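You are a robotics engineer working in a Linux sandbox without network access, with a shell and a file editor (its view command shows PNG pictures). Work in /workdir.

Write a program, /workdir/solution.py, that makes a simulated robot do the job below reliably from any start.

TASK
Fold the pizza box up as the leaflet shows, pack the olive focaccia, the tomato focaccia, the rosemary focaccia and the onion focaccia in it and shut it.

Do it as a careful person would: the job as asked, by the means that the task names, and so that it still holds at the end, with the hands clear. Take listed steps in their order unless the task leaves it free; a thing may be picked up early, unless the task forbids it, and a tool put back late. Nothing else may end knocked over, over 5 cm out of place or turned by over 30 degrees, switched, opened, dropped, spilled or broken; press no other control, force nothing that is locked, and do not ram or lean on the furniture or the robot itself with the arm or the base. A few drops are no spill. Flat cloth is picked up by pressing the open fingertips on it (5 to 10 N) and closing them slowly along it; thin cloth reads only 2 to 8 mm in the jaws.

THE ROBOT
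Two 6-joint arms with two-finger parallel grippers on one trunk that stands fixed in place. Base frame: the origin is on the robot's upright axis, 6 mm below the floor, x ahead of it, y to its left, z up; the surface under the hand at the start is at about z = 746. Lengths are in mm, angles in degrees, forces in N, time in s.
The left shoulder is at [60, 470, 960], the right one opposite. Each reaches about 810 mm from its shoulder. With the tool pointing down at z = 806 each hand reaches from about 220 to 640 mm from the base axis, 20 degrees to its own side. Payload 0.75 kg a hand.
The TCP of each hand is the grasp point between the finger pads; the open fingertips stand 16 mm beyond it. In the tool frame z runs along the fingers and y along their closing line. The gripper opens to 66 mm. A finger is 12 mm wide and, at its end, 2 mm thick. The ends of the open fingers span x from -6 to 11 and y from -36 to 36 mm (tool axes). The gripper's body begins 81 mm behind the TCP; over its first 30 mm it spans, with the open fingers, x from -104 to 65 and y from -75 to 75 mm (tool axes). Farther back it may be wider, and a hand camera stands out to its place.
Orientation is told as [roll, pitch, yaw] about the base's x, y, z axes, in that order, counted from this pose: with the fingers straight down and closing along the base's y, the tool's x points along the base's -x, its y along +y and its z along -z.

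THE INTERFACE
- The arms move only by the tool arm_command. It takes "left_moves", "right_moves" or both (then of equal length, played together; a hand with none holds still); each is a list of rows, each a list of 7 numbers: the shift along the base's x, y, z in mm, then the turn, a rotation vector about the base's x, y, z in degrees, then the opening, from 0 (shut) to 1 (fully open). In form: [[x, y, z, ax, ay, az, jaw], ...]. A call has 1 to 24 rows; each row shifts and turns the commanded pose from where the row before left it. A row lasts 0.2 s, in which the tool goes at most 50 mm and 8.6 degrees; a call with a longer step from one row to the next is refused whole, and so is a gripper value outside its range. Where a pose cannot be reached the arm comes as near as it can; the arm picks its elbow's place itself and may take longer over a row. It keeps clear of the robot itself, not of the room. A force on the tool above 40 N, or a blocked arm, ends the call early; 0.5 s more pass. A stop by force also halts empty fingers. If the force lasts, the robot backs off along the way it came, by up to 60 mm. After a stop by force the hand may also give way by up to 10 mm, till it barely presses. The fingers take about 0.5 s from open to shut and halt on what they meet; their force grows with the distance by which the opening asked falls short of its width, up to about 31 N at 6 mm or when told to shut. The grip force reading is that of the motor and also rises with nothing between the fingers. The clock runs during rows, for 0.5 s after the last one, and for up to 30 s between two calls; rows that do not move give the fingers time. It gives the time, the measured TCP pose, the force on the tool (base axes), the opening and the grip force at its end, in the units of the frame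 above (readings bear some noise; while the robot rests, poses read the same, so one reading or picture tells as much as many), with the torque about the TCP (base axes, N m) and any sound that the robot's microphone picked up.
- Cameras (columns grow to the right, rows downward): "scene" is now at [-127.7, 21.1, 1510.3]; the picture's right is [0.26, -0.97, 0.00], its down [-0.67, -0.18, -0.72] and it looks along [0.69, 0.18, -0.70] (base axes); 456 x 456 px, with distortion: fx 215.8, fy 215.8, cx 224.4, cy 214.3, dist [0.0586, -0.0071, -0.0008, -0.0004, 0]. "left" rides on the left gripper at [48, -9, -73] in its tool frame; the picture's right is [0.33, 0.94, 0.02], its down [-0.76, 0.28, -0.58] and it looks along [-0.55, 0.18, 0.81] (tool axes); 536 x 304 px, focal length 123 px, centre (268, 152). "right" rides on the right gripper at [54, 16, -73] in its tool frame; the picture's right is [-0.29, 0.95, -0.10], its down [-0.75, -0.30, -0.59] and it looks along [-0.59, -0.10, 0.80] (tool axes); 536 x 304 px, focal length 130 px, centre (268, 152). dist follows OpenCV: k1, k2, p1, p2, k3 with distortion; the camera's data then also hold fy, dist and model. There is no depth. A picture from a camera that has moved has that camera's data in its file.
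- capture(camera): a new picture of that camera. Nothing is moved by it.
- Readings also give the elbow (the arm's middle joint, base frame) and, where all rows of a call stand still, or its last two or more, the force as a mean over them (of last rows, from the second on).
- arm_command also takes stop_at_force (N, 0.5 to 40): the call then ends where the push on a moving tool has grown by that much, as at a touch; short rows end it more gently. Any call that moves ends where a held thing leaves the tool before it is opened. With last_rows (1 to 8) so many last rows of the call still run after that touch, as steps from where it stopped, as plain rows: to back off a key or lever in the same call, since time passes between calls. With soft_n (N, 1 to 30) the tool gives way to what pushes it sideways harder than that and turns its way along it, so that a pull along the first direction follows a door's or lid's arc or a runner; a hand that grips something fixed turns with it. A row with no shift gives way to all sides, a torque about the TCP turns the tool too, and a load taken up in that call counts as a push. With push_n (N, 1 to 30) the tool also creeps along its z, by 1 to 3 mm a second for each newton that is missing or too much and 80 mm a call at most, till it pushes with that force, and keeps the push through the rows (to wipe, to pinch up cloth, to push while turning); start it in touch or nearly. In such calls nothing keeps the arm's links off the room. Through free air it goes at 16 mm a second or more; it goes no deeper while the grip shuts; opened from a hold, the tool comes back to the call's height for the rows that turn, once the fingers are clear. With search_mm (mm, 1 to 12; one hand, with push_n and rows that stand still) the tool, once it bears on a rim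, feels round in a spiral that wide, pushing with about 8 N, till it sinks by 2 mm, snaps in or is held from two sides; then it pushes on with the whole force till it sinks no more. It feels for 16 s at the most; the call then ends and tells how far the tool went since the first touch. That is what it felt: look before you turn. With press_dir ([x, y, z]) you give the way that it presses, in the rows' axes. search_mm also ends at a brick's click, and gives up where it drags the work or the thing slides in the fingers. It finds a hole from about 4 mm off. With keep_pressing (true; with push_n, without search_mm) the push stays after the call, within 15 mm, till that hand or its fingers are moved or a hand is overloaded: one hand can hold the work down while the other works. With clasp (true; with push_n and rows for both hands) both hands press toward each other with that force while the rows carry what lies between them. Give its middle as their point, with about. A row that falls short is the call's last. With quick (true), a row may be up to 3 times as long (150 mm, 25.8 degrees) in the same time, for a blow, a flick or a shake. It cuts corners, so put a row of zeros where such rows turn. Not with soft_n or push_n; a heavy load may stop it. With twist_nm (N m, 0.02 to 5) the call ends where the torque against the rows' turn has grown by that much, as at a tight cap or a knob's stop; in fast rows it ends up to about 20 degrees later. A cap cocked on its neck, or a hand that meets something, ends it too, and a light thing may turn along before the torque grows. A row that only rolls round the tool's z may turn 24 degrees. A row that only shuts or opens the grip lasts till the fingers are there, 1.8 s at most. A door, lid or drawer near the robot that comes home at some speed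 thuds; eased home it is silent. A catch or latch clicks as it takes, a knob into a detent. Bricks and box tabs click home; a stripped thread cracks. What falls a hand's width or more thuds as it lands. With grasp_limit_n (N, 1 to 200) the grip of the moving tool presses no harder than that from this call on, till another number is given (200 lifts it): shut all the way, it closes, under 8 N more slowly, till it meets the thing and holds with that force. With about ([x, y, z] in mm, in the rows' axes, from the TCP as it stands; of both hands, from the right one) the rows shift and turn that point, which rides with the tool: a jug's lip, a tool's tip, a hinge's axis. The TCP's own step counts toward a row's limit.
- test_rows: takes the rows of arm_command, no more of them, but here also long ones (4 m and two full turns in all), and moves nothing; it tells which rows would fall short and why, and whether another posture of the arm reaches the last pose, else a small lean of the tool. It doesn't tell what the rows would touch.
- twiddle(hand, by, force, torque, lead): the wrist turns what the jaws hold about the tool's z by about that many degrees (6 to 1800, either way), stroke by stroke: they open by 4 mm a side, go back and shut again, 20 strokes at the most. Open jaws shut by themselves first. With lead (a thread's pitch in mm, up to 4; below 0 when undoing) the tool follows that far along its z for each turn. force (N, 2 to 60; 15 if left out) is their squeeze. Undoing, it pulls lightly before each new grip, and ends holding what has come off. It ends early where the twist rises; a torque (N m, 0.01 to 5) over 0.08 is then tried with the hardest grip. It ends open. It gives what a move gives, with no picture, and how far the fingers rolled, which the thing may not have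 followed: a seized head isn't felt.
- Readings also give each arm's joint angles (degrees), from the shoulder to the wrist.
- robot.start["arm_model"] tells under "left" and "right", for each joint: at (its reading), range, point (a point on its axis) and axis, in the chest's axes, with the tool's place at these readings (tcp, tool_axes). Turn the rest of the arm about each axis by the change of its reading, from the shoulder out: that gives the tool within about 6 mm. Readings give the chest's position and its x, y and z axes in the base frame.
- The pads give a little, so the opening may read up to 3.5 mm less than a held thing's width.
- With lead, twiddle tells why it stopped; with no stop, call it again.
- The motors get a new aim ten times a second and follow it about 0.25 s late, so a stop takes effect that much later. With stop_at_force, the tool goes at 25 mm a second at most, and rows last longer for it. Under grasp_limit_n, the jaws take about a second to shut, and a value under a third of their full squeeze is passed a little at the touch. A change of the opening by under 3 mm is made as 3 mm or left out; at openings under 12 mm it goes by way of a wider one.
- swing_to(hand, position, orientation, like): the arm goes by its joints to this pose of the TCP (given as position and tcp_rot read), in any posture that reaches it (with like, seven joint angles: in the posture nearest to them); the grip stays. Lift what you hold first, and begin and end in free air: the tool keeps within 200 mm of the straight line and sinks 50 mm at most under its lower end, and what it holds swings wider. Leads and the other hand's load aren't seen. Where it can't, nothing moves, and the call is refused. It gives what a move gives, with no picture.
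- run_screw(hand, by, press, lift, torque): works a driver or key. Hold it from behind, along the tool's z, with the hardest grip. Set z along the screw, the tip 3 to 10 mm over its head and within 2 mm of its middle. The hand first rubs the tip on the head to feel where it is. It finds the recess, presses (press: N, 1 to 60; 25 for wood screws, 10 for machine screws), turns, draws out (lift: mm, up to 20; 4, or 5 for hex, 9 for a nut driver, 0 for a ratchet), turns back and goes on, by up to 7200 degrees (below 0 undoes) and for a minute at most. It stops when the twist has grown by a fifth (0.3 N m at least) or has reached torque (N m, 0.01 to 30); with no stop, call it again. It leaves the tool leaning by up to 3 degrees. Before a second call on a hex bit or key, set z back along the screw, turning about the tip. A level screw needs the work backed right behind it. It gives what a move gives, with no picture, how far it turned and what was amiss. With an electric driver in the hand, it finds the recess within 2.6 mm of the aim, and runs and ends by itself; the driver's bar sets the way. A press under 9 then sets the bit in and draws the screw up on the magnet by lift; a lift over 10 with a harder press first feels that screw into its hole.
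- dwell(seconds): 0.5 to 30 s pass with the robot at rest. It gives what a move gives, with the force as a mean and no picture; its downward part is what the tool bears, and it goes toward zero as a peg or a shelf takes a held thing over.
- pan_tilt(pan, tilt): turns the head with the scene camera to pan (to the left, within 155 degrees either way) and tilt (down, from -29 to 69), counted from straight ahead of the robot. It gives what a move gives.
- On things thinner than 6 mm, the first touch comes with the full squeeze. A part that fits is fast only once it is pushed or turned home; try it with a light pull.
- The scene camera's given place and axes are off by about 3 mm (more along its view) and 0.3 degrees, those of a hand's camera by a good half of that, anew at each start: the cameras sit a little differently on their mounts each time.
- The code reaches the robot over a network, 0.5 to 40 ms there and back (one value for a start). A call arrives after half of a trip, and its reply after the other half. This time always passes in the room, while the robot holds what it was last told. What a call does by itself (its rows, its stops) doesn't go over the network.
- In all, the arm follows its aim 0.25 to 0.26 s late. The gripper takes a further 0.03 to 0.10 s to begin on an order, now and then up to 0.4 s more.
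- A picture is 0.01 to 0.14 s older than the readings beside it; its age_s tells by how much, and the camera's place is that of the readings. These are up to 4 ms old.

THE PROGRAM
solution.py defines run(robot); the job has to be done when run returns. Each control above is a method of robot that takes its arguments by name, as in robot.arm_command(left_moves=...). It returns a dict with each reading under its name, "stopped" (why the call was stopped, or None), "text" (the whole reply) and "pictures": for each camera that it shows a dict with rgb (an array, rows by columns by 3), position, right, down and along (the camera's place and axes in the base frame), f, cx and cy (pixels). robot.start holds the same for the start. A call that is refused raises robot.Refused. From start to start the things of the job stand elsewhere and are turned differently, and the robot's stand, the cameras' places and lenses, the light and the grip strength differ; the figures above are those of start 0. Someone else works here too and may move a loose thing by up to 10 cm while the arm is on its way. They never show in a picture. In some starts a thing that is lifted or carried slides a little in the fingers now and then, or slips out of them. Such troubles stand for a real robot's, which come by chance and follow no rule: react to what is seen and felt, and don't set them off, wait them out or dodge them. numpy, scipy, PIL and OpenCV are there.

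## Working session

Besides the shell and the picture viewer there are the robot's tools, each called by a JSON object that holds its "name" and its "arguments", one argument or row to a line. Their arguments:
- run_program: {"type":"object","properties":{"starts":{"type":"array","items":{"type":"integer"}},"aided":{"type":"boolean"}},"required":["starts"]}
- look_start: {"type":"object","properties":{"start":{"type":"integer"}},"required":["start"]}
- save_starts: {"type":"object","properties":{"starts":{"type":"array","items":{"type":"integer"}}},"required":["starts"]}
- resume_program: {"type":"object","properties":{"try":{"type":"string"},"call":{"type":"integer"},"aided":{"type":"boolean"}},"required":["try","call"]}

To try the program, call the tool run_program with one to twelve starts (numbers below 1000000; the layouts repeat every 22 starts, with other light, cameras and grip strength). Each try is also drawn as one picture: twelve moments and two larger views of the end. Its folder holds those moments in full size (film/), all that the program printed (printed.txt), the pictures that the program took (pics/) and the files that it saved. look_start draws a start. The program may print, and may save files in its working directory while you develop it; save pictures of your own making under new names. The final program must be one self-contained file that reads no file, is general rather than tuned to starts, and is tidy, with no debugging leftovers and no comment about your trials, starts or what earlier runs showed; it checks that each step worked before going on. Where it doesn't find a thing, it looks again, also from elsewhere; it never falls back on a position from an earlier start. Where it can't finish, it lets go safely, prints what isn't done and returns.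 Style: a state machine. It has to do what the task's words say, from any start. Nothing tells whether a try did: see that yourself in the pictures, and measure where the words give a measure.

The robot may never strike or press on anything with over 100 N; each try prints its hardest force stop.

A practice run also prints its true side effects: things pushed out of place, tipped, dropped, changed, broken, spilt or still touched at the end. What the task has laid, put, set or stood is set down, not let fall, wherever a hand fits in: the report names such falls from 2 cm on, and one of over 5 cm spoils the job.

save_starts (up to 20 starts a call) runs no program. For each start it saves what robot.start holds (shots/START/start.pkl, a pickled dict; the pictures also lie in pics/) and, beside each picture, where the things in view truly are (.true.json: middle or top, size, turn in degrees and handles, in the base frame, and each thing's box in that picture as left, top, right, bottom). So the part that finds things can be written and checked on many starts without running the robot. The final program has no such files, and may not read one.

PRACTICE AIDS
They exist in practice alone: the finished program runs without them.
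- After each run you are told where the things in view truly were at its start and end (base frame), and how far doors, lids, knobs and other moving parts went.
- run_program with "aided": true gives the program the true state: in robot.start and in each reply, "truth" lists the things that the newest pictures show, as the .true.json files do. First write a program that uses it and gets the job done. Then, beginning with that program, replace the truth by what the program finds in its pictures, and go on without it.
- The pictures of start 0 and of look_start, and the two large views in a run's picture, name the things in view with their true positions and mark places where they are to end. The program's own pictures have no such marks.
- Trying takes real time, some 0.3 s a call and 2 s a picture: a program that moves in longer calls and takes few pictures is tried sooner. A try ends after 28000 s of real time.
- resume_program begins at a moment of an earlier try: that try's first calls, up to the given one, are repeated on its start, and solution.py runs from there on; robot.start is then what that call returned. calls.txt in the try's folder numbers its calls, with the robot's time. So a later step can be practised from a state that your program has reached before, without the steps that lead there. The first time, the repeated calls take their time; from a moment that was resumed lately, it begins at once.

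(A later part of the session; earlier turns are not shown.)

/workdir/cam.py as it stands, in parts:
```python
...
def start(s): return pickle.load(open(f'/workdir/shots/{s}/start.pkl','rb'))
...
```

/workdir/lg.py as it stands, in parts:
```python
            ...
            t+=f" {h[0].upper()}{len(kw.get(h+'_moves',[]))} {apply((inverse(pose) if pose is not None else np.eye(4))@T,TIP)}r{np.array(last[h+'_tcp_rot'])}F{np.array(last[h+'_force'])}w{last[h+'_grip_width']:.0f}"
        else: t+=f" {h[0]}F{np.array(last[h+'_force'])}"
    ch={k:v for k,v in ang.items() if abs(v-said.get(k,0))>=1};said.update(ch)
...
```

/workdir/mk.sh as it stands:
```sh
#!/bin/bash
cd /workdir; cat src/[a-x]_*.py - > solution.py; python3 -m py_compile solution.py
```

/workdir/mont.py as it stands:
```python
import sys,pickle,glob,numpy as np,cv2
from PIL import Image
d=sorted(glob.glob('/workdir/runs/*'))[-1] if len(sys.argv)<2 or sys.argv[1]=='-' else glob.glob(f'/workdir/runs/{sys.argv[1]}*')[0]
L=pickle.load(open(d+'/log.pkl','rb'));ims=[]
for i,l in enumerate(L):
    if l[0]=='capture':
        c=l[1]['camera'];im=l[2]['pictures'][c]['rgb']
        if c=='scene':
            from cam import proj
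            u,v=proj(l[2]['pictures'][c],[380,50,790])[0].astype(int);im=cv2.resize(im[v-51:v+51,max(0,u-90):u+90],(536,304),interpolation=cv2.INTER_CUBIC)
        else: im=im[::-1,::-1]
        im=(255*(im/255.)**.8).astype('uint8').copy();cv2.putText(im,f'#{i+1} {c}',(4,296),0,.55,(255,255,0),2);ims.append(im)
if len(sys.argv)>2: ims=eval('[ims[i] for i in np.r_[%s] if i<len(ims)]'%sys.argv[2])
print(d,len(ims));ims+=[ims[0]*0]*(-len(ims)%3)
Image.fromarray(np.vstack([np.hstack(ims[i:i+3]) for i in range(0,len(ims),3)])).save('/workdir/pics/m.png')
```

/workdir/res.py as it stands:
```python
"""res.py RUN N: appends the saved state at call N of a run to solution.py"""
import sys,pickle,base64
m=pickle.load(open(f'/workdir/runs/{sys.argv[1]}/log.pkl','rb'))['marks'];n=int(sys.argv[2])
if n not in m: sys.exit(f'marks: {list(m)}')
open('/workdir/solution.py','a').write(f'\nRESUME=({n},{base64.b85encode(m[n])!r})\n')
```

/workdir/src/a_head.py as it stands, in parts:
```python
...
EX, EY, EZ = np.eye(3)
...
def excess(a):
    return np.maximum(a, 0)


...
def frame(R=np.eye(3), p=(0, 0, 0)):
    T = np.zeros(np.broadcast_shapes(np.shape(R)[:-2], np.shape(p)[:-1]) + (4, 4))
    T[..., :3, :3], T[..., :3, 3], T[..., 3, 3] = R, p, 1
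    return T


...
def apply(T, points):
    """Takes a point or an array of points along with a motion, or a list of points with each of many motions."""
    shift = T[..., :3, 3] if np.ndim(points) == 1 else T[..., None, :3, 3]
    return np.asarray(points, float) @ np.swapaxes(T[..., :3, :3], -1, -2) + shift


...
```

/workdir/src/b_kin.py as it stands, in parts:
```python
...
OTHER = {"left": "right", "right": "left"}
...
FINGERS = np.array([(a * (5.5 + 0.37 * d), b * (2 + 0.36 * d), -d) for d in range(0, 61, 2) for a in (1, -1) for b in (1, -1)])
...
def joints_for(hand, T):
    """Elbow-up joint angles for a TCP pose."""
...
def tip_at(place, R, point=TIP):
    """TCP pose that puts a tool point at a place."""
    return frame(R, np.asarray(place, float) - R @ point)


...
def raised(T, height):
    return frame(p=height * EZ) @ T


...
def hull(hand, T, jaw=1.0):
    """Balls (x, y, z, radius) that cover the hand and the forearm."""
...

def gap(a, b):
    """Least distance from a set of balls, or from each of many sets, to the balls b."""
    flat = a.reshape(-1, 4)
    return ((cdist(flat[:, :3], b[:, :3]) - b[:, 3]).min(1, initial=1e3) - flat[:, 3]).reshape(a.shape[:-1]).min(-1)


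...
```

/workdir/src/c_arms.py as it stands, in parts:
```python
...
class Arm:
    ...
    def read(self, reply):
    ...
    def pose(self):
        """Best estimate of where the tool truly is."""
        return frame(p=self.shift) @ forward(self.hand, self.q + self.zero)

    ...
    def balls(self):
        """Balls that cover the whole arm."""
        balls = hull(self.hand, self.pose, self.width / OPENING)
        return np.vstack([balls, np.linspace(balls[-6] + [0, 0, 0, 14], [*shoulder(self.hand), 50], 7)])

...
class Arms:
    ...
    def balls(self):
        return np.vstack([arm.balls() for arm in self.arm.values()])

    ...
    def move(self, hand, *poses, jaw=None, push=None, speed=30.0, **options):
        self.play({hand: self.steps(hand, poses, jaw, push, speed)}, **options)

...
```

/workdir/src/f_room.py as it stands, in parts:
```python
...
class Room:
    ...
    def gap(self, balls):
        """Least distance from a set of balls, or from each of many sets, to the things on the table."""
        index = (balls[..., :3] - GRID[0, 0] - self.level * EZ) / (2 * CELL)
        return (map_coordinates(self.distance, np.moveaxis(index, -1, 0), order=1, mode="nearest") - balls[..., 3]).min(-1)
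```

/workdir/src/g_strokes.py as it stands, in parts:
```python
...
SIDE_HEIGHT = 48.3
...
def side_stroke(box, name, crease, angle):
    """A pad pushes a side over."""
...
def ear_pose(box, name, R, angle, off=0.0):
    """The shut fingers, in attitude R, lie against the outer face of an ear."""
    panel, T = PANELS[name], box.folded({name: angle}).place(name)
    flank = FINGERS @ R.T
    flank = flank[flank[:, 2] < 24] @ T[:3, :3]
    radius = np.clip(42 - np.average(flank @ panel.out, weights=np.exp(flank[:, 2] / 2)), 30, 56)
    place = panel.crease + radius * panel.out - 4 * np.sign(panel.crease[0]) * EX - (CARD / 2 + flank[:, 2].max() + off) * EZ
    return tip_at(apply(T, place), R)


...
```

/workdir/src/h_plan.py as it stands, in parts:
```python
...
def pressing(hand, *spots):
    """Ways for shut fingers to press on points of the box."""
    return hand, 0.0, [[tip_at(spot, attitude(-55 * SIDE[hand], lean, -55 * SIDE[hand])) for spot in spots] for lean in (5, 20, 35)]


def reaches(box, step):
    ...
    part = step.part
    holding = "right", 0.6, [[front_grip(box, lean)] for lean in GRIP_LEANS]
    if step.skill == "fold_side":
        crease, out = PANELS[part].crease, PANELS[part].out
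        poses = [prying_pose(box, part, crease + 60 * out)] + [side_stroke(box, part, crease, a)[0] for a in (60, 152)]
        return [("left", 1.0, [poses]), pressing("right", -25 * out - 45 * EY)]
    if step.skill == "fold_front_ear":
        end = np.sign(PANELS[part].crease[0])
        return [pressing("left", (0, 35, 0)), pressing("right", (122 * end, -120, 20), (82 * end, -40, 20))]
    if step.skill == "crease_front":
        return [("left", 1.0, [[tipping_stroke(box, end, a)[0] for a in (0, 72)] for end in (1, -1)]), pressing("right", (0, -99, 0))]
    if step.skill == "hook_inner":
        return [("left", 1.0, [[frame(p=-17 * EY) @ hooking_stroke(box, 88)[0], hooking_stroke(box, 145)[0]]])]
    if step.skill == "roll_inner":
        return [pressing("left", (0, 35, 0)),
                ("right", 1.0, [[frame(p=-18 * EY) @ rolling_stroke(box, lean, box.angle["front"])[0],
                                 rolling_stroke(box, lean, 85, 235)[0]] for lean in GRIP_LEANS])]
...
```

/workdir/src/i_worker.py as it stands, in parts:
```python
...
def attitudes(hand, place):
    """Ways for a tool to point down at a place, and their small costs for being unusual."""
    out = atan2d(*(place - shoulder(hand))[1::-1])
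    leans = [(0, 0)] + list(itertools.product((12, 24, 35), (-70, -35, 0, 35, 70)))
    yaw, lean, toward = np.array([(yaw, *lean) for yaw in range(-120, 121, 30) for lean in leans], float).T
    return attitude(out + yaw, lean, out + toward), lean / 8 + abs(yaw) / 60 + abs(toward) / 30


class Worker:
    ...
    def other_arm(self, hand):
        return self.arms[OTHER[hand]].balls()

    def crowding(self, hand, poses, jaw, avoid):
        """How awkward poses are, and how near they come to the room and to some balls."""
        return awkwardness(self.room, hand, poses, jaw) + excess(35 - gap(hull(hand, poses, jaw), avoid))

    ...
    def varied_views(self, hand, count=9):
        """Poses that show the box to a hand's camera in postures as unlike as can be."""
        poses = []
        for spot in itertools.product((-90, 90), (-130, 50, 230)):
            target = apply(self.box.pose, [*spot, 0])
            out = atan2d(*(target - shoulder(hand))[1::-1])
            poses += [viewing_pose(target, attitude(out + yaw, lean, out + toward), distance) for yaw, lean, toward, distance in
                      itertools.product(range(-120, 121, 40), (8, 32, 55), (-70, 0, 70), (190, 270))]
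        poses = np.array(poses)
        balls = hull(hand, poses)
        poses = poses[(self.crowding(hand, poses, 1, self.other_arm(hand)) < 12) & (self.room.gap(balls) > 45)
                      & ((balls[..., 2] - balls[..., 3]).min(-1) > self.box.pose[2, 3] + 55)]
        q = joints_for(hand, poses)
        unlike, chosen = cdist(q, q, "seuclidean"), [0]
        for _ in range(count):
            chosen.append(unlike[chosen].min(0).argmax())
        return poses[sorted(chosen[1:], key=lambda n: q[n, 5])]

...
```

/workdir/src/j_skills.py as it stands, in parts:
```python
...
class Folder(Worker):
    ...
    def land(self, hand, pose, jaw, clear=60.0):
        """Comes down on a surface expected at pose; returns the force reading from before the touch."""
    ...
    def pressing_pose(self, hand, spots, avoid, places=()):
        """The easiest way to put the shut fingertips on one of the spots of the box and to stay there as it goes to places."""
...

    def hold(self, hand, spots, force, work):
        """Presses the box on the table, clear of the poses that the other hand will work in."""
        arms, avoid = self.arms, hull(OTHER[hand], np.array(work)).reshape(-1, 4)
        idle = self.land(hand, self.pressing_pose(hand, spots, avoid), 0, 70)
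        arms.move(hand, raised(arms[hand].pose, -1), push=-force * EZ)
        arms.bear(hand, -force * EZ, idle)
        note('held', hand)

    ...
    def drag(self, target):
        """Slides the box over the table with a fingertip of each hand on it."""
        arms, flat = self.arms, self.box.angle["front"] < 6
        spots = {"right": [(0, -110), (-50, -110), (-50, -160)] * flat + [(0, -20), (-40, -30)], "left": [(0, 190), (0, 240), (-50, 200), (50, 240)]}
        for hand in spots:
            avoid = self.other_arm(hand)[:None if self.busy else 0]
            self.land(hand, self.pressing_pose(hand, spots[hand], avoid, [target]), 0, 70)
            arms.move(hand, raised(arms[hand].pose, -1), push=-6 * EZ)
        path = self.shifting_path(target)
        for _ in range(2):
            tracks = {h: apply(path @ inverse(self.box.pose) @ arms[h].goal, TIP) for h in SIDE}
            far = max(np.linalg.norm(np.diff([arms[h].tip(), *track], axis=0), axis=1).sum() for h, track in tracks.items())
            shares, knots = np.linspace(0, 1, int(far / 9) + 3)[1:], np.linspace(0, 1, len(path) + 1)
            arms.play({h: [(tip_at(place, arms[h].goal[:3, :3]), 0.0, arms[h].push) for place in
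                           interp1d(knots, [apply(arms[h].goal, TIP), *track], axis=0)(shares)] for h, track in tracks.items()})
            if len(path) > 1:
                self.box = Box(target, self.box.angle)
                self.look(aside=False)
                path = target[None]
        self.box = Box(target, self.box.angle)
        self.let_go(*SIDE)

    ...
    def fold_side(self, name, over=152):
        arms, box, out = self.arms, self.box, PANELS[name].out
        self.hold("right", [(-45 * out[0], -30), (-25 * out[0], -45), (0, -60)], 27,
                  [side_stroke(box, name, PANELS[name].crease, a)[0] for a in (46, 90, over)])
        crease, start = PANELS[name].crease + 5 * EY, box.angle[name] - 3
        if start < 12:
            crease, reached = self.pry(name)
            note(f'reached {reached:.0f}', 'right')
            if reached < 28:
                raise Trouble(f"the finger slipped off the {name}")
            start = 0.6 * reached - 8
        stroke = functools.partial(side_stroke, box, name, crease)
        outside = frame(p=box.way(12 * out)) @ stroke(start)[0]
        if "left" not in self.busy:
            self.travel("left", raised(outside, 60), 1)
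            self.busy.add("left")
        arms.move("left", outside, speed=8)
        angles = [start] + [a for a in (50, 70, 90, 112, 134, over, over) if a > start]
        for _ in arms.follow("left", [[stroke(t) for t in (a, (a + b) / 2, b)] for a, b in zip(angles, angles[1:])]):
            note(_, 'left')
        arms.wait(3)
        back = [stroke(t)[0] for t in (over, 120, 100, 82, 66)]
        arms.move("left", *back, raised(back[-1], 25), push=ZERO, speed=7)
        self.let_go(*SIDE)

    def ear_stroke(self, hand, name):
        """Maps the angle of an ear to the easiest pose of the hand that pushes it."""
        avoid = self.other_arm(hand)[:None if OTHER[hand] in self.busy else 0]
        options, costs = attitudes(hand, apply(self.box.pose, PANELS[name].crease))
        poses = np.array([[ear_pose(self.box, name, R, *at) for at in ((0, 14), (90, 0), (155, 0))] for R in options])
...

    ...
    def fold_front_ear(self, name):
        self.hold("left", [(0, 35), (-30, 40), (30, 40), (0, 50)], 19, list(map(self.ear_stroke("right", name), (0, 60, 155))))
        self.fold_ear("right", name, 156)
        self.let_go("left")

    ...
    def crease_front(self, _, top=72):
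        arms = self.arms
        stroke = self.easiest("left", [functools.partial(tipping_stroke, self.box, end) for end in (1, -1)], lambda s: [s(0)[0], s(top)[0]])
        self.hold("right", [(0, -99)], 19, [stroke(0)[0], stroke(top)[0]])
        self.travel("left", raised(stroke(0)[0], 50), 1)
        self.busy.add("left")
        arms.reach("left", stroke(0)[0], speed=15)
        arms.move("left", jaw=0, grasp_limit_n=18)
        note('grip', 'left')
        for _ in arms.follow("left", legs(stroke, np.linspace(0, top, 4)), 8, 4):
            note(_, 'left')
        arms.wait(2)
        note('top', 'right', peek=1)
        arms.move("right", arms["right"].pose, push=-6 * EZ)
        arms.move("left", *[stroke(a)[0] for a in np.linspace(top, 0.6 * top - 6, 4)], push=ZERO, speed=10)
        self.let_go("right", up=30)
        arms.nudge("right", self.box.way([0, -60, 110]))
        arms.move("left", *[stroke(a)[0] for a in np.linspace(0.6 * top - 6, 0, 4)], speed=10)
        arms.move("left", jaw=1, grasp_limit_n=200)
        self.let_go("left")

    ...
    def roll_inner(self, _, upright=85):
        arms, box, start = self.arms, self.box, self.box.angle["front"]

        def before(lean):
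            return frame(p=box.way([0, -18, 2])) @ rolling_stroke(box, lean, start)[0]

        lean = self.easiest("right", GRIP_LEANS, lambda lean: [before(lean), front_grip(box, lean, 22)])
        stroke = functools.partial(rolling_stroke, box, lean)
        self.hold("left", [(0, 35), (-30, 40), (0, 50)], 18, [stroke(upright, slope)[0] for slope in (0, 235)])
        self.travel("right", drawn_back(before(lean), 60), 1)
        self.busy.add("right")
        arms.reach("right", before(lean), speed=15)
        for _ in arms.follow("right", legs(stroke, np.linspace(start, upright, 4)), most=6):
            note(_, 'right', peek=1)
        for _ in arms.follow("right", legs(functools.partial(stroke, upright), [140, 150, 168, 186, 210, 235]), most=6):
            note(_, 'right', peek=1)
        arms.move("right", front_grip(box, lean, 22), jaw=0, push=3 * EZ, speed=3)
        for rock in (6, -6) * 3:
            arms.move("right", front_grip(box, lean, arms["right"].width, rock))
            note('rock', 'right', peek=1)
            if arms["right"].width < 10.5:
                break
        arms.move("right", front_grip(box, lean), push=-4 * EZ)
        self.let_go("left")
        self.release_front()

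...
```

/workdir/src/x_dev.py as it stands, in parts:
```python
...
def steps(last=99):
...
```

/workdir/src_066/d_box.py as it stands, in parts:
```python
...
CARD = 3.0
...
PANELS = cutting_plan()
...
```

{"name": "run_program", "arguments": {
  "starts": [20],
  "aided": true
}}

```text
start 20: the program ran to its end; ended at 62 s after 24 calls; force stops 0; side effects: none; picture: runs/067_start20/film.png
truly, at the start (base frame, mm): pizza box middle [388.0, 48.0, 737.0], turned -1.0 degrees; olive focaccia middle [294.0, -323.0, 758.0], turned -96.0 degrees; pizza box inside top [388.0, 49.0, 738.0], turned -1.0 degrees; tomato focaccia middle [346.0, -236.0, 758.0], turned -102.0 degrees; rosemary focaccia middle [368.0, -342.0, 758.0], turned 90.0 degrees; onion focaccia middle [452.0, -270.0, 758.0], turned -172.0 degrees; pizza box front wall middle [386.0, -58.0, 737.0], turned to -0.0 degrees (shut 90.0, open 0.0); pizza box wall top middle [385.0, -86.0, 737.0], turned to -0.0 degrees (shut 90.0, open 0.0); pizza box left side middle [262.0, 50.0, 737.0], turned to 0.0 degrees (shut 90.0, open 0.0); pizza box left front ear middle [260.0, -57.0, 737.0], turned to -0.0 degrees (shut 90.0, open 0.0); pizza box inner wall middle [385.0, -112.0, 737.0], turned to -0.0 degrees (shut 90.0, open 0.0); pizza box back wall middle [390.0, 153.0, 737.0], turned to -0.0 degrees (shut 90.0, open 0.0); pizza box right side middle [513.0, 45.0, 737.0], turned to 0.0 degrees (shut 90.0, open 0.0); pizza box right front ear middle [511.0, -62.0, 737.0], turned to -0.0 degrees (shut 90.0, open 0.0); serving board middle [365.0, -292.0, 742.0], turned -119.0 degrees; pizza box left back ear middle [264.0, 155.0, 737.0], turned to 0.0 degrees (shut 90.0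, open 0.0)
truly, at the end (base frame, mm): pizza box middle [388.0, 48.0, 737.0], turned -1.0 degrees; olive focaccia middle [294.0, -323.0, 758.0], turned -96.0 degrees; pizza box inside top [388.0, 49.0, 738.0], turned -1.0 degrees; tomato focaccia middle [346.0, -236.0, 758.0], turned -102.0 degrees; rosemary focaccia middle [368.0, -342.0, 758.0], turned 90.0 degrees; onion focaccia middle [452.0, -270.0, 758.0], turned -172.0 degrees; pizza box left back ear middle [264.0, 155.0, 737.0], turned to 0.0 degrees (shut 90.0, open 0.0); pizza box left lid wing middle [276.0, 259.0, 737.0], turned to 0.0 degrees (shut 90.0, open 0.0); pizza box back wall middle [390.0, 153.0, 737.0], turned to -0.0 degrees (shut 90.0, open 0.0); pizza box lid middle [392.0, 254.0, 737.0], turned to 0.0 degrees (shut 90.0, open 0.0); pizza box left side middle [262.0, 50.0, 737.0], turned to 0.0 degrees (shut 90.0, open 0.0); pizza box lid flap middle [394.0, 350.0, 737.0], turned to 0.0 degrees (shut 90.0, open 0.0); serving board middle [365.0, -292.0, 742.0], turned -119.0 degrees; pizza box right lid wing middle [507.0, 255.0, 737.0], turned to 0.0 degrees (shut 90.0, open 0.0); pizza box right back ear middle [515.0, 150.0, 737.0], turned to 0.0 degrees (shut 90.0, open 0.0); pizza box left front ear middle [260.0, -57.0, 737.0], turned to -0.0 degrees (shut 90.0, open 0.0)
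truly, parts that move: pizza box front wall turns from 90 (shut) to 0 (open) degrees: -0 at the start, -0 to -0 on the way, -0 at the end; pizza box wall top turns from 90 (shut) to 0 (open) degrees: -0 at the start, -0 to -0 on the way, -0 at the end; pizza box left side turns from 90 (shut) to 0 (open) degrees: 0 at the start, 0 to 0 on the way, 0 at the end; pizza box left front ear turns from 90 (shut) to 0 (open) degrees: -0 at the start, -0 to -0 on the way, -0 at the end; pizza box inner wall turns from 90 (shut) to 0 (open) degrees: -0 at the start, -0 to -0 on the way, -0 at the end; pizza box back wall turns from 90 (shut) to 0 (open) degrees: -0 at the start, -0 to -0 on the way, -0 at the end; pizza box right side turns from 90 (shut) to 0 (open) degrees: 0 at the start, 0 to 0 on the way, 0 at the end; pizza box right front ear turns from 90 (shut) to 0 (open) degrees: -0 at the start, -0 to -0 on the way, -0 at the end
#24 TROUBLE left hand out of reach, approached as far as the arm can: row 7 (row 7: joint 6 at its end [388 48]y-1
```

```bash
cd /workdir && cat > logs.py <<'E'
import glob,pickle,cv2
def rundir(a): return sorted(glob.glob('/workdir/runs/*'))[-1] if a=='-' else sorted(glob.glob('/workdir/runs/'+(a.replace('_','_start') if '_' in a else a+'*')))[-1]
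def load(a):
    d=pickle.load(open((a if a.startswith('/') else rundir(a))+'/log.pkl','rb'))
    for l in d['log']:
        for p in (l[2].get('pictures',{}) if l else {}).values(): p['rgb']=cv2.imdecode(p['rgb'],1)
    return d
E
python3 - <<'E'
import re
s=open('/workdir/lg.py').read()
s=re.sub(r"d=sorted.*\nL=pickle.*?;","import logs;L=logs.load(sys.argv[1])['log'];",s)
s=s.replace("        else: t+=","            if len(sys.argv)>4: t+=f\" q{np.delete(last[h+'_joint angles'],2)}\"\n        else: t+=")
open('/workdir/lg.py','w').write(s)
s=open('/workdir/mont.py').read()
s=re.sub(r"d=sorted.*\nL=pickle.*?;","import logs;d=sys.argv[1];L=logs.load(d)['log'];W=eval('np.r_[%s]'%sys.argv[2]);",s)
s=s.replace("if l[0]=='capture':","if l and l[0]=='capture' and i+1 in W and (len(sys.argv)<4 or l[1]['camera'][0] in sys.argv[3]):")
s=re.sub(r"if len\(sys.argv\)>2: ims=.*\n","",s).replace("[380,50,790]","[380,150,790]")
open('/workdir/mont.py','w').write(s)
s=open('/workdir/res.py').read().replace("f'/workdir/runs/{sys.argv[1]}/log.pkl'","logs.rundir(sys.argv[1])+'/log.pkl'").replace("import sys,","import logs,sys,")
open('/workdir/res.py','w').write(s)
E
cat > det.py <<'E'
import sys,logs,re
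a,b=int(sys.argv[2]),int(sys.argv[3])
for l in open(logs.rundir(sys.argv[1])+'/detail.txt'):
    m=re.search(r'\d+',l)
    if m and a<=int(m[0])<=b and (len(sys.argv)<5 or re.search(sys.argv[4],l)): print(l,end='')
E
python3 lg.py - 1 23 q | grep q | sed 's/\[.*q/ q/' | cut -c1-60; python3 -c "
from cam import *
print([(j['range']) for j in start(20)['arm_model']['left']['joints']])"
```

```text
1 arm L22  q[16 -16 124 0 71 -10] [388 48 737]
3 arm L22  q[-15 10 122 42 88 -151] rF[2 0 1] [388 48 737]
5 arm L22  q[57 9 129 146 15 -112] rF[3 1 2] [388 48 737]
7 arm L22  q[50 23 104 -9 23 -64] rF[2 -0 2] [388 48 737]
9 arm L19  q[69 -39 154 -22 40 -35] rF[2 1 1] [388 48 737]
11 arm L24  q[19 19 90 19 70 21] rF[2 1 0] [388 48 737]
12 arm L8  q[14 49 50 32 84 49] rF[2 1 1] [388 48 737]
14 arm L24  q[-8 -48 164 33 43 55] rF[2 0 1] [388 48 737]
15 arm L1  q[-7 -48 164 33 43 55] rF[2 2 1] [388 48 737]
17 arm L24  q[50 -9 139 -89 21 91] rF[3 0 0] [388 48 737]
18 arm L13  q[74 9 128 -154 12 119] rF[3 1 1] [388 48 737]
20 arm L22  q[96 23 102 -53 83 138] rF[3 0 1] [388 48 737]
22 arm L24  q[37 13 116 28 83 166] rF[2 1 2] [388 48 737]
23 arm L9  q[25 19 114 50 77 175] rF[3 -0 1] [388 48 737]Traceback (most recent call last):
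  File "<string>", line 3, in <module>
    print([(j['range']) for j in start(20)['arm_model']['left']['joints']])
                                 ~~~~~~~~~~~~~~~~~~~~~~~~~~~~~~^^^^^^^^^^
KeyError: 'joints'
```

```bash
cd /workdir && python3 - <<'E'
p='/workdir/src/i_worker.py';s=open(p).read()
s=s.replace('''        balls = hull(hand, poses)
        poses = poses[(self.crowding(hand, poses, 1, self.other_arm(hand)) < 12) & (self.room.gap(balls) > 45)
                      & ((balls[..., 2] - balls[..., 3]).min(-1) > self.box.pose[2, 3] + 55)]
        q = joints_for(hand, poses)
''','''        balls, q = hull(hand, poses), joints_for(hand, poses)
        good = ((self.crowding(hand, poses, 1, self.other_arm(hand)) < 12) & (np.abs(q[:, 3:] - [0, 65, 0]) < [95, 47, 130]).all(1)
                & (self.room.gap(balls) > 45) & ((balls[..., 2] - balls[..., 3]).min(-1) > self.box.pose[2, 3] + 55))
        poses, q = poses[good], q[good]
''')
open(p,'w').write(s)
E
./mk.sh <<'E'

def trial():
    steps()
E
```

```text
(no output)
```

{"name": "run_program", "arguments": {
  "starts": [20],
  "aided": true
}}

```text
start 20: the program ran to its end; ended at 476 s after 245 calls; force stops 0; side effects: none; picture: runs/068_start20/film.png
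truly, at the start (base frame, mm): pizza box middle [388.0, 48.0, 737.0], turned -1.0 degrees; olive focaccia middle [294.0, -323.0, 758.0], turned -96.0 degrees; pizza box inside top [388.0, 49.0, 738.0], turned -1.0 degrees; tomato focaccia middle [346.0, -236.0, 758.0], turned -102.0 degrees; rosemary focaccia middle [368.0, -342.0, 758.0], turned 90.0 degrees; onion focaccia middle [452.0, -270.0, 758.0], turned -172.0 degrees; pizza box front wall middle [386.0, -58.0, 737.0], turned to -0.0 degrees (shut 90.0, open 0.0); pizza box wall top middle [385.0, -86.0, 737.0], turned to -0.0 degrees (shut 90.0, open 0.0); pizza box left side middle [262.0, 50.0, 737.0], turned to 0.0 degrees (shut 90.0, open 0.0); pizza box left front ear middle [260.0, -57.0, 737.0], turned to -0.0 degrees (shut 90.0, open 0.0); pizza box inner wall middle [385.0, -112.0, 737.0], turned to -0.0 degrees (shut 90.0, open 0.0); pizza box back wall middle [390.0, 153.0, 737.0], turned to -0.0 degrees (shut 90.0, open 0.0); pizza box right side middle [513.0, 45.0, 737.0], turned to 0.0 degrees (shut 90.0, open 0.0); pizza box right front ear middle [511.0, -62.0, 737.0], turned to -0.0 degrees (shut 90.0, open 0.0); serving board middle [365.0, -292.0, 742.0], turned -119.0 degrees; pizza box left back ear middle [264.0, 155.0, 737.0], turned to 0.0 degrees (shut 90.0, open 0.0)
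truly, at the end (base frame, mm): pizza box middle [447.0, 72.0, 737.0], turned -4.0 degrees; olive focaccia middle [294.0, -323.0, 758.0], turned -96.0 degrees; pizza box inside top [447.0, 73.0, 738.0], turned -4.0 degrees; tomato focaccia middle [346.0, -236.0, 758.0], turned -102.0 degrees; rosemary focaccia middle [368.0, -342.0, 758.0], turned 90.0 degrees; onion focaccia middle [452.0, -270.0, 758.0], turned -172.0 degrees; pizza box right front ear middle [520.0, -13.0, 767.0], turned to 86.3 degrees (shut 90.0, open 0.0); pizza box wall top middle [438.0, -61.0, 737.0], turned to 0.2 degrees (shut 90.0, open 0.0); pizza box inner wall middle [437.0, -88.0, 737.0], turned to 1.3 degrees (shut 90.0, open 0.0); pizza box front wall middle [440.0, -34.0, 737.0], turned to 0.0 degrees (shut 90.0, open 0.0); pizza box left front ear middle [340.0, -28.0, 761.0], turned to 7.4 degrees (shut 90.0, open 0.0); pizza box right side middle [554.0, 65.0, 760.0], turned to 76.4 degrees (shut 90.0, open 0.0); pizza box left side middle [343.0, 79.0, 761.0], turned to 83.6 degrees (shut 90.0, open 0.0); pizza box right back ear middle [561.0, 170.0, 760.0], turned to -0.3 degrees (shut 90.0, open 0.0); pizza box lid middle [461.0, 278.0, 737.0], turned to -0.0 degrees (shut 90.0, open 0.0); pizza box back wall middle [454.0, 177.0, 737.0], turned to -0.0 degrees (shut 90.0, open 0.0)
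truly, parts that move: pizza box front wall turns from 90 (shut) to 0 (open) degrees: -0 at the start, -6.6 to 0.1 on the way, 0 at the end; pizza box wall top turns from 90 (shut) to 0 (open) degrees: -0 at the start, -0 to 2.8 on the way, 0.2 at the end; pizza box left side turns from 90 (shut) to 0 (open) degrees: 0 at the start, 0 to 144.3 on the way, 83.6 at the end; pizza box left front ear turns from 90 (shut) to 0 (open) degrees: -0 at the start, -22.5 to 21 on the way, 7.4 at the end; pizza box inner wall turns from 90 (shut) to 0 (open) degrees: -0 at the start, -0 to 2.2 on the way, 1.3 at the end; pizza box back wall turns from 90 (shut) to 0 (open) degrees: -0 at the start, -0 to 1.6 on the way, -0 at the end; pizza box right side turns from 90 (shut) to 0 (open) degrees: 0 at the start, 0 to 140.9 on the way, 76.4 at the end; pizza box right front ear turns from 90 (shut) to 0 (open) degrees: -0 at the start, -13.4 to 150.4 on the way, 86.3 at the end
#46 CAL off[-2 4 -0] L[0 0 0 -3 1 0] R[0 0 0 0 -1 -5] 0.46
#78 PUT [330 160]0 [348 154]y-8
#115 DID 0 fold_side @79 [348 155]y-8 fbe=-0 ffe=-0 fs=82
#138 PUT [420 50]0 [410 55]y-6
#161 PUT [420 50]0 [425 49]y-2
#199 DID 1 fold_side @162 [428 50]y-3 nbe=-8 nfe=-8 ns=84
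#222 DID 2 fold_front_ear @200 [430 50]y-3 ffe=86
#245 DID 3 fold_front_ear @223 [447 72]y-4 back=-0 front=0 nfe=7 ns=84 top=0
```

```bash
cd /workdir && python3 lg.py - 55 74 | grep -v cap; python3 det.py - 50 250 'land|held|edge'; python3 lg.py - 224 241
```

```text
55 arm lF[-3 2 -1] R14 [3 -113 74]r[1 -23 47]F[1 1 1]w0 [388 48 737]
56 arm lF[-2 1 -2] R5 [1 -113 20]r[1 -23 48]F[0 0 0]w0 [388 48 737]
57 arm lF[-2 2 -1] R1 [3 -112 18]r[2 -23 47]F[-0 -1 2]w0 [388 48 737]
58 arm lF[-2 2 0] R1 [1 -114 17]r[2 -23 47]F[-2 -1 1]w0 [388 48 737]
59 arm lF[-2 2 -1] R5 [2 -112 3]r[2 -23 46]F[-2 -4 7]w0 [389 49 737]
60 arm lF[-3 2 -2] R2 [1 -112 3]r[2 -23 46]F[-0 -1 2]w0 [389 49 737]
61 arm L14 [-4 186 87]r[-4 -2 -33]F[-2 2 -0]w0 rF[0 -0 0] [388 49 737]
62 arm L5 [-2 185 32]r[-3 -2 -33]F[1 0 1]w0 rF[-1 -0 0] [388 49 737]
63 arm L1 [-2 185 25]r[-2 -2 -32]F[-2 2 1]w0 rF[-0 -1 0] [388 49 737]
64 arm L1 [-2 185 22]r[-2 -1 -32]F[-1 2 1]w0 rF[-0 0 1] [388 49 737]
65 arm L5 [-1 184 4]r[-2 -2 -32]F[-1 0 0]w0 rF[0 -1 1] [388 49 737]
66 arm L2 [-1 184 2]r[-2 -1 -32]F[-3 4 9]w0 rF[1 -1 1] [388 49 737]
67 arm L2 [-2 184 2]r[-2 -1 -32]F[0 -1 -2]w0 rF[0 -0 0] [388 50 737]
68 arm L15 [-55 204 4]r[-2 -1 -32]F[2 -2 -1]w0 R15 [-7 -99 3]r[1 -23 45]F[-0 -6 8]w0 [364 136 737]
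72 arm L7 [-97 196 6]r[-2 -1 -32]F[2 0 -2]w0 R7 [-8 -98 3]r[1 -23 45]F[1 -5 8]w0 [348 154 737]
73 arm L8 [-95 194 84]r[-4 -2 -32]F[-0 -0 -1]w0 R8 [-5 -97 73]r[1 -23 44]F[0 0 -2]w0 [348 154 737]
74 arm L14 [-12 180 244]r[-28 -14 6]F[1 -0 -1]w66 rF[-1 -1 -2] [348 154 737]
#59 landed r[2 -108 4] off[2 2 5] F[-2 -4 7] w0 dz=2.3 [389 49]y-1
#66 landed l[1 189 -1] off[1 -1 6] F[-3 4 9] w0 dz=-2.0 [388 49]y-1
#83 landed r[-45 -27 1] off[-0 3 8] F[-1 -6 6] w0 dz=-0.3 [349 156]y-8
#86 held r[-45 -28 1] off[0 -1 1] F[1 2 25] w0 [348 155]y-8
#92 landed l[131 3 1] off[4 -2 5] F[-3 3 4] w66 dz=-2.5 [348 155]y-8
#93 edge l[117 4 1] off[2 -1 1] F[10 -4 -3] w66 crease=[102 4 -4] [348 155]y-8
#119 landed r[1 -109 4] off[1 1 5] F[-2 -5 4] w0 dz=2.4 [348 156]y-8
#126 landed l[-1 191 -1] off[-1 1 6] F[-4 3 16] w0 dz=-2.5 [348 156]y-8
#143 landed r[0 -108 2] off[0 2 3] F[-3 -4 5] w0 dz=0.4 [410 55]y-5
#149 landed l[-1 190 -1] off[-1 -0 6] F[-6 5 16] w0 dz=-2.5 [411 56]y-5
#168 landed r[29 -44 1] off[4 1 7] F[-3 -4 4] w0 dz=-0.6 [426 50]y-2
#170 held r[29 -43 0] off[1 0 1] F[1 0 28] w0 [426 50]y-2
#176 landed l[-127 6 3] off[-0 1 8] F[-4 6 12] w66 dz=-0.2 [426 50]y-2
#177 edge l[-114 7 3] off[1 2 1] F[-5 4 1] w66 crease=[-98 7 -2] [426 50]y-2
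#206 landed l[5 33 1] off[5 -2 8] F[-4 4 11] w0 dz=-0.1 [431 47]y-3
#208 held l[5 34 1] off[-1 2 1] F[-2 4 20] w0 [431 49]y-3
#228 landed l[2 33 4] off[2 -2 6] F[-4 2 4] w0 dz=2.8 [431 48]y-3
#230 held l[2 33 4] off[-0 0 0] F[5 -4 16] w0 [431 49]y-3
224 arm L24 [5 33 81]r[-28 -29 -67]F[-4 1 1]w0 rF[-0 -0 -2] [430 50 737] ns=84 nfe=-8 fs=76 ffe=86 nbe=-8
225 arm L5 [5 31 27]r[-28 -29 -66]F[-2 1 1]w0 rF[1 -0 -1] [430 50 737]
226 arm L1 [7 31 26]r[-26 -29 -67]F[3 -2 -2]w0 rF[-0 -0 -2] [430 50 737]
227 arm L1 [6 32 25]r[-26 -29 -68]F[4 -4 -2]w0 rF[0 -0 -2] [430 50 737]
228 arm L5 [6 32 11]r[-25 -29 -68]F[-4 2 4]w0 rF[1 0 -1] [431 48 737]
229 arm L7 [6 32 11]r[-25 -29 -68]F[0 -2 10]w0 rF[-0 -0 -2] [431 48 737]
230 arm L3 [6 32 11]r[-25 -29 -68]F[4 -4 16]w0 rF[-0 -0 -2] [431 49 737]
231 arm lF[5 -4 15] R24 [-136 -106 61]r[-5 -10 88]F[0 1 2]w0 [431 49 737]
232 arm lF[4 -3 16] R5 [-135 -105 16]r[-5 -10 88]F[1 -0 2]w0 [430 49 737]
233 arm lF[4 -3 15] R1 [-135 -107 15]r[-5 -10 88]F[1 1 1]w0 [430 49 737]
234 arm lF[5 -3 16] R1 [-138 -108 14]r[-5 -9 88]F[0 -0 -0]w0 [430 49 737]
235 arm lF[6 9 24] R24 [-95 -88 17]r[-3 -7 86]F[-15 -24 11]w0 [451 69 739] front=-7 top=3 ns=110 nfe=21 inner=2 back=2
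236 arm lF[4 8 23] R3 [-95 -88 17]r[-4 -7 85]F[-12 -26 13]w0 [453 71 739]
237 arm lF[4 8 21] R1 [-94 -89 16]r[-4 -9 88]F[-7 -14 3]w0 [451 79 739] front=-5 ns=107
238 dwe lF[6 10 21] rF[-8 -14 3] [451 80 738] nfe=20
239 arm lF[5 3 18] R16 [-91 -113 71]r[-6 -11 89]F[-0 0 -2]w0 [450 71 737] front=-0 top=0 ns=84 nfe=7 back=0
240 arm L15 [8 28 83]r[-25 -29 -66]F[-0 0 -2]w0 rF[0 -0 -2] [447 72 737]
241 arm L24 [11 152 245]r[-28 -16 3]F[3 -2 1]w66 rF[-1 -1 -1] [447 72 737]
```

```bash
cd /workdir && python3 - <<'E'
p='/workdir/src/j_skills.py';s=open(p).read()
s=s.replace('''    def hold(self, hand, spots, force, work):
        """Presses the box on the table, clear of the poses that the other hand will work in."""
        arms, avoid = self.arms, hull(OTHER[hand], np.array(work)).reshape(-1, 4)
        idle = self.land(hand, self.pressing_pose(hand, spots, avoid), 0, 70)
''','''    def propping_pose(self, side, avoid):
        """The easiest way to press the left fingertips on the base so that their flank keeps a side from tipping in."""
        out = PANELS[side].out
        R, costs = attitudes("left", apply(self.box.pose, 85 * out))
        flanks = apply(frame(self.box.pose[:3, :3].T @ R), FINGERS)
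        overhang = np.where(flanks[..., 2] < SIDE_HEIGHT - 2, flanks @ out, 0).max(1)
        poses = tip_at(apply(self.box.pose, (107 - overhang[:, None]) * out + 32 * EY + CARD / 2 * EZ), R)
        return poses[(costs + self.crowding("left", poses, 0, avoid) + 4 * excess(abs(overhang - 30) - 13)).argmin()]

    def hold(self, hand, pose, force):
        """Presses the box on the table."""
        arms, idle = self.arms, self.land(hand, pose, 0, 70)
''')
s=s.replace('''        self.hold("right", [(-45 * out[0], -30), (-25 * out[0], -45), (0, -60)], 27,
                  [side_stroke(box, name, PANELS[name].crease, a)[0] for a in (46, 90, over)])
''','''        work = sweep("left", [side_stroke(box, name, PANELS[name].crease, a)[0] for a in (46, 90, over)])
        self.hold("right", self.pressing_pose("right", [(-45 * out[0], -30), (-25 * out[0], -45), (0, -60)], work), 27)
''')
s=s.replace('''        self.hold("left", [(0, 35), (-30, 40), (30, 40), (0, 50)], 19, list(map(self.ear_stroke("right", name), (0, 60, 155))))
''','''        work = sweep("right", map(self.ear_stroke("right", name), (0, 60, 155)))
        self.hold("left", self.propping_pose(PANELS[name].parent, work), 19)
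''')
s=s.replace('''self.hold("right", [(0, -99)], 19, [stroke(0)[0], stroke(top)[0]])''','''self.hold("right", self.pressing_pose("right", [(0, -99)], sweep("left", [stroke(0)[0], stroke(top)[0]])), 19)''')
s=s.replace('''        self.hold("left", [(0, 35), (-30, 40), (0, 50)], 18, [stroke(upright, slope)[0] for slope in (0, 235)])
''','''        work = sweep("right", [stroke(upright, slope)[0] for slope in (0, 235)])
        self.hold("left", self.pressing_pose("left", [(0, 35), (-30, 40), (0, 50)], work), 18)
''')
s=s.replace("arms.move(hand, raised(arms[hand].pose, -1), push=-6 * EZ)","arms.move(hand, raised(arms[hand].pose, -5), push=-4 * EZ)")
open(p,'w').write(s)
p='/workdir/src/b_kin.py';s=open(p).read()
s=s.replace('''def gap(a, b):''','''def sweep(hand, poses):
    return hull(hand, np.array(list(poses))).reshape(-1, 4)


def gap(a, b):''')
open(p,'w').write(s)
p='/workdir/src/h_plan.py';s=open(p).read()
s=s.replace('''[pressing("left", (0, 35, 0)), pressing("right", (122''','''[pressing("left", (85 * end, 25, 0)), pressing("right", (122''')
open(p,'w').write(s)
p='/workdir/src/g_strokes.py';s=open(p).read()
s=s.replace("weights=np.exp(flank[:, 2] / 2)), 30, 56)","weights=np.exp(flank @ (EZ - 0.2 * panel.out) / 2)), 30, 56)")
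open(p,'w').write(s)
E
./mk.sh <<'E'

def trial():
    steps()
E
python3 res.py 068 223
```

```text
(no output)
```

{"name": "resume_program", "arguments": {
  "try": "068_start20",
  "call": 223,
  "aided": true
}}

```text
start 20: the program ran to its end; ended at 697 s after 153 calls; force stops 0; side effects: none; picture: runs/069_start20/film.png
truly, at the start (base frame, mm): pizza box middle [388.0, 48.0, 737.0], turned -1.0 degrees; olive focaccia middle [294.0, -323.0, 758.0], turned -96.0 degrees; pizza box inside top [388.0, 49.0, 738.0], turned -1.0 degrees; tomato focaccia middle [346.0, -236.0, 758.0], turned -102.0 degrees; rosemary focaccia middle [368.0, -342.0, 758.0], turned 90.0 degrees; onion focaccia middle [452.0, -270.0, 758.0], turned -172.0 degrees; pizza box front wall middle [386.0, -58.0, 737.0], turned to -0.0 degrees (shut 90.0, open 0.0); pizza box wall top middle [385.0, -86.0, 737.0], turned to -0.0 degrees (shut 90.0, open 0.0); pizza box left side middle [262.0, 50.0, 737.0], turned to 0.0 degrees (shut 90.0, open 0.0); pizza box left front ear middle [260.0, -57.0, 737.0], turned to -0.0 degrees (shut 90.0, open 0.0); pizza box inner wall middle [385.0, -112.0, 737.0], turned to -0.0 degrees (shut 90.0, open 0.0); pizza box back wall middle [390.0, 153.0, 737.0], turned to -0.0 degrees (shut 90.0, open 0.0); pizza box right side middle [513.0, 45.0, 737.0], turned to 0.0 degrees (shut 90.0, open 0.0); pizza box right front ear middle [511.0, -62.0, 737.0], turned to -0.0 degrees (shut 90.0, open 0.0); serving board middle [365.0, -292.0, 742.0], turned -119.0 degrees; pizza box left back ear middle [264.0, 155.0, 737.0], turned to 0.0 degrees (shut 90.0, open 0.0)
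truly, at the end (base frame, mm): pizza box middle [402.0, 50.0, 737.0], turned -3.0 degrees; olive focaccia middle [294.0, -323.0, 758.0], turned -96.0 degrees; pizza box inside top [402.0, 52.0, 738.0], turned -3.0 degrees; tomato focaccia middle [346.0, -236.0, 758.0], turned -102.0 degrees; rosemary focaccia middle [368.0, -342.0, 758.0], turned 90.0 degrees; onion focaccia middle [452.0, -270.0, 758.0], turned -172.0 degrees; pizza box inner wall middle [397.0, -42.0, 790.0], turned to 80.2 degrees (shut 90.0, open 0.0); pizza box wall top middle [396.0, -63.0, 777.0], turned to 24.7 degrees (shut 90.0, open 0.0); pizza box front wall middle [397.0, -47.0, 756.0], turned to 50.7 degrees (shut 90.0, open 0.0); pizza box right front ear middle [474.0, -34.0, 764.0], turned to 86.0 degrees (shut 90.0, open 0.0); pizza box right side middle [506.0, 45.0, 761.0], turned to 82.4 degrees (shut 90.0, open 0.0); pizza box left side middle [298.0, 55.0, 761.0], turned to 83.9 degrees (shut 90.0, open 0.0); pizza box lid middle [412.0, 256.0, 737.0], turned to -0.0 degrees (shut 90.0, open 0.0); pizza box right back ear middle [512.0, 150.0, 761.0], turned to -0.3 degrees (shut 90.0, open 0.0); pizza box back wall middle [407.0, 156.0, 737.0], turned to 0.0 degrees (shut 90.0, open 0.0); pizza box right lid wing middle [527.0, 253.0, 737.0], turned to 0.1 degrees (shut 90.0, open 0.0)
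truly, parts that move: pizza box front wall turns from 90 (shut) to 0 (open) degrees: -0 at the start, -0.1 to 92.1 on the way, 50.7 at the end; pizza box wall top turns from 90 (shut) to 0 (open) degrees: -0 at the start, -0 to 54 on the way, 24.7 at the end; pizza box left side turns from 90 (shut) to 0 (open) degrees: 0 at the start, 0 to 144.3 on the way, 83.9 at the end; pizza box left front ear turns from 90 (shut) to 0 (open) degrees: -0 at the start, -22.5 to 151.1 on the way, 86.9 at the end; pizza box inner wall turns from 90 (shut) to 0 (open) degrees: -0 at the start, -0 to 139.8 on the way, 80.2 at the end; pizza box back wall turns from 90 (shut) to 0 (open) degrees: -0 at the start, -1.6 to 0.1 on the way, 0 at the end; pizza box right side turns from 90 (shut) to 0 (open) degrees: 0 at the start, 0 to 140.9 on the way, 82.4 at the end; pizza box right front ear turns from 90 (shut) to 0 (open) degrees: -0 at the start, -13.4 to 150.4 on the way, 86 at the end
#245 DID 3 fold_front_ear @224 [431 49]y-3 nfe=87 ns=74
#270 PUT [390 190]0 [399 186]y-0
#298 DID 4 crease_front @271 [400 190]y0 back=-0 front=38 nbe=-2 ns=83 top=0
#316 DID 5 hook_inner @299 [418 184]y-1 back=-0 front=11 inner=80 top=1
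#341 PUT [400 60]0 [393 56]y-5 front=11 inner=79 nfe=73 ns=84
#376 DID 6 roll_inner @342 [402 50]y-3 ffe=86 fs=82 front=51 inner=80 nfe=87 ns=84 top=25
```

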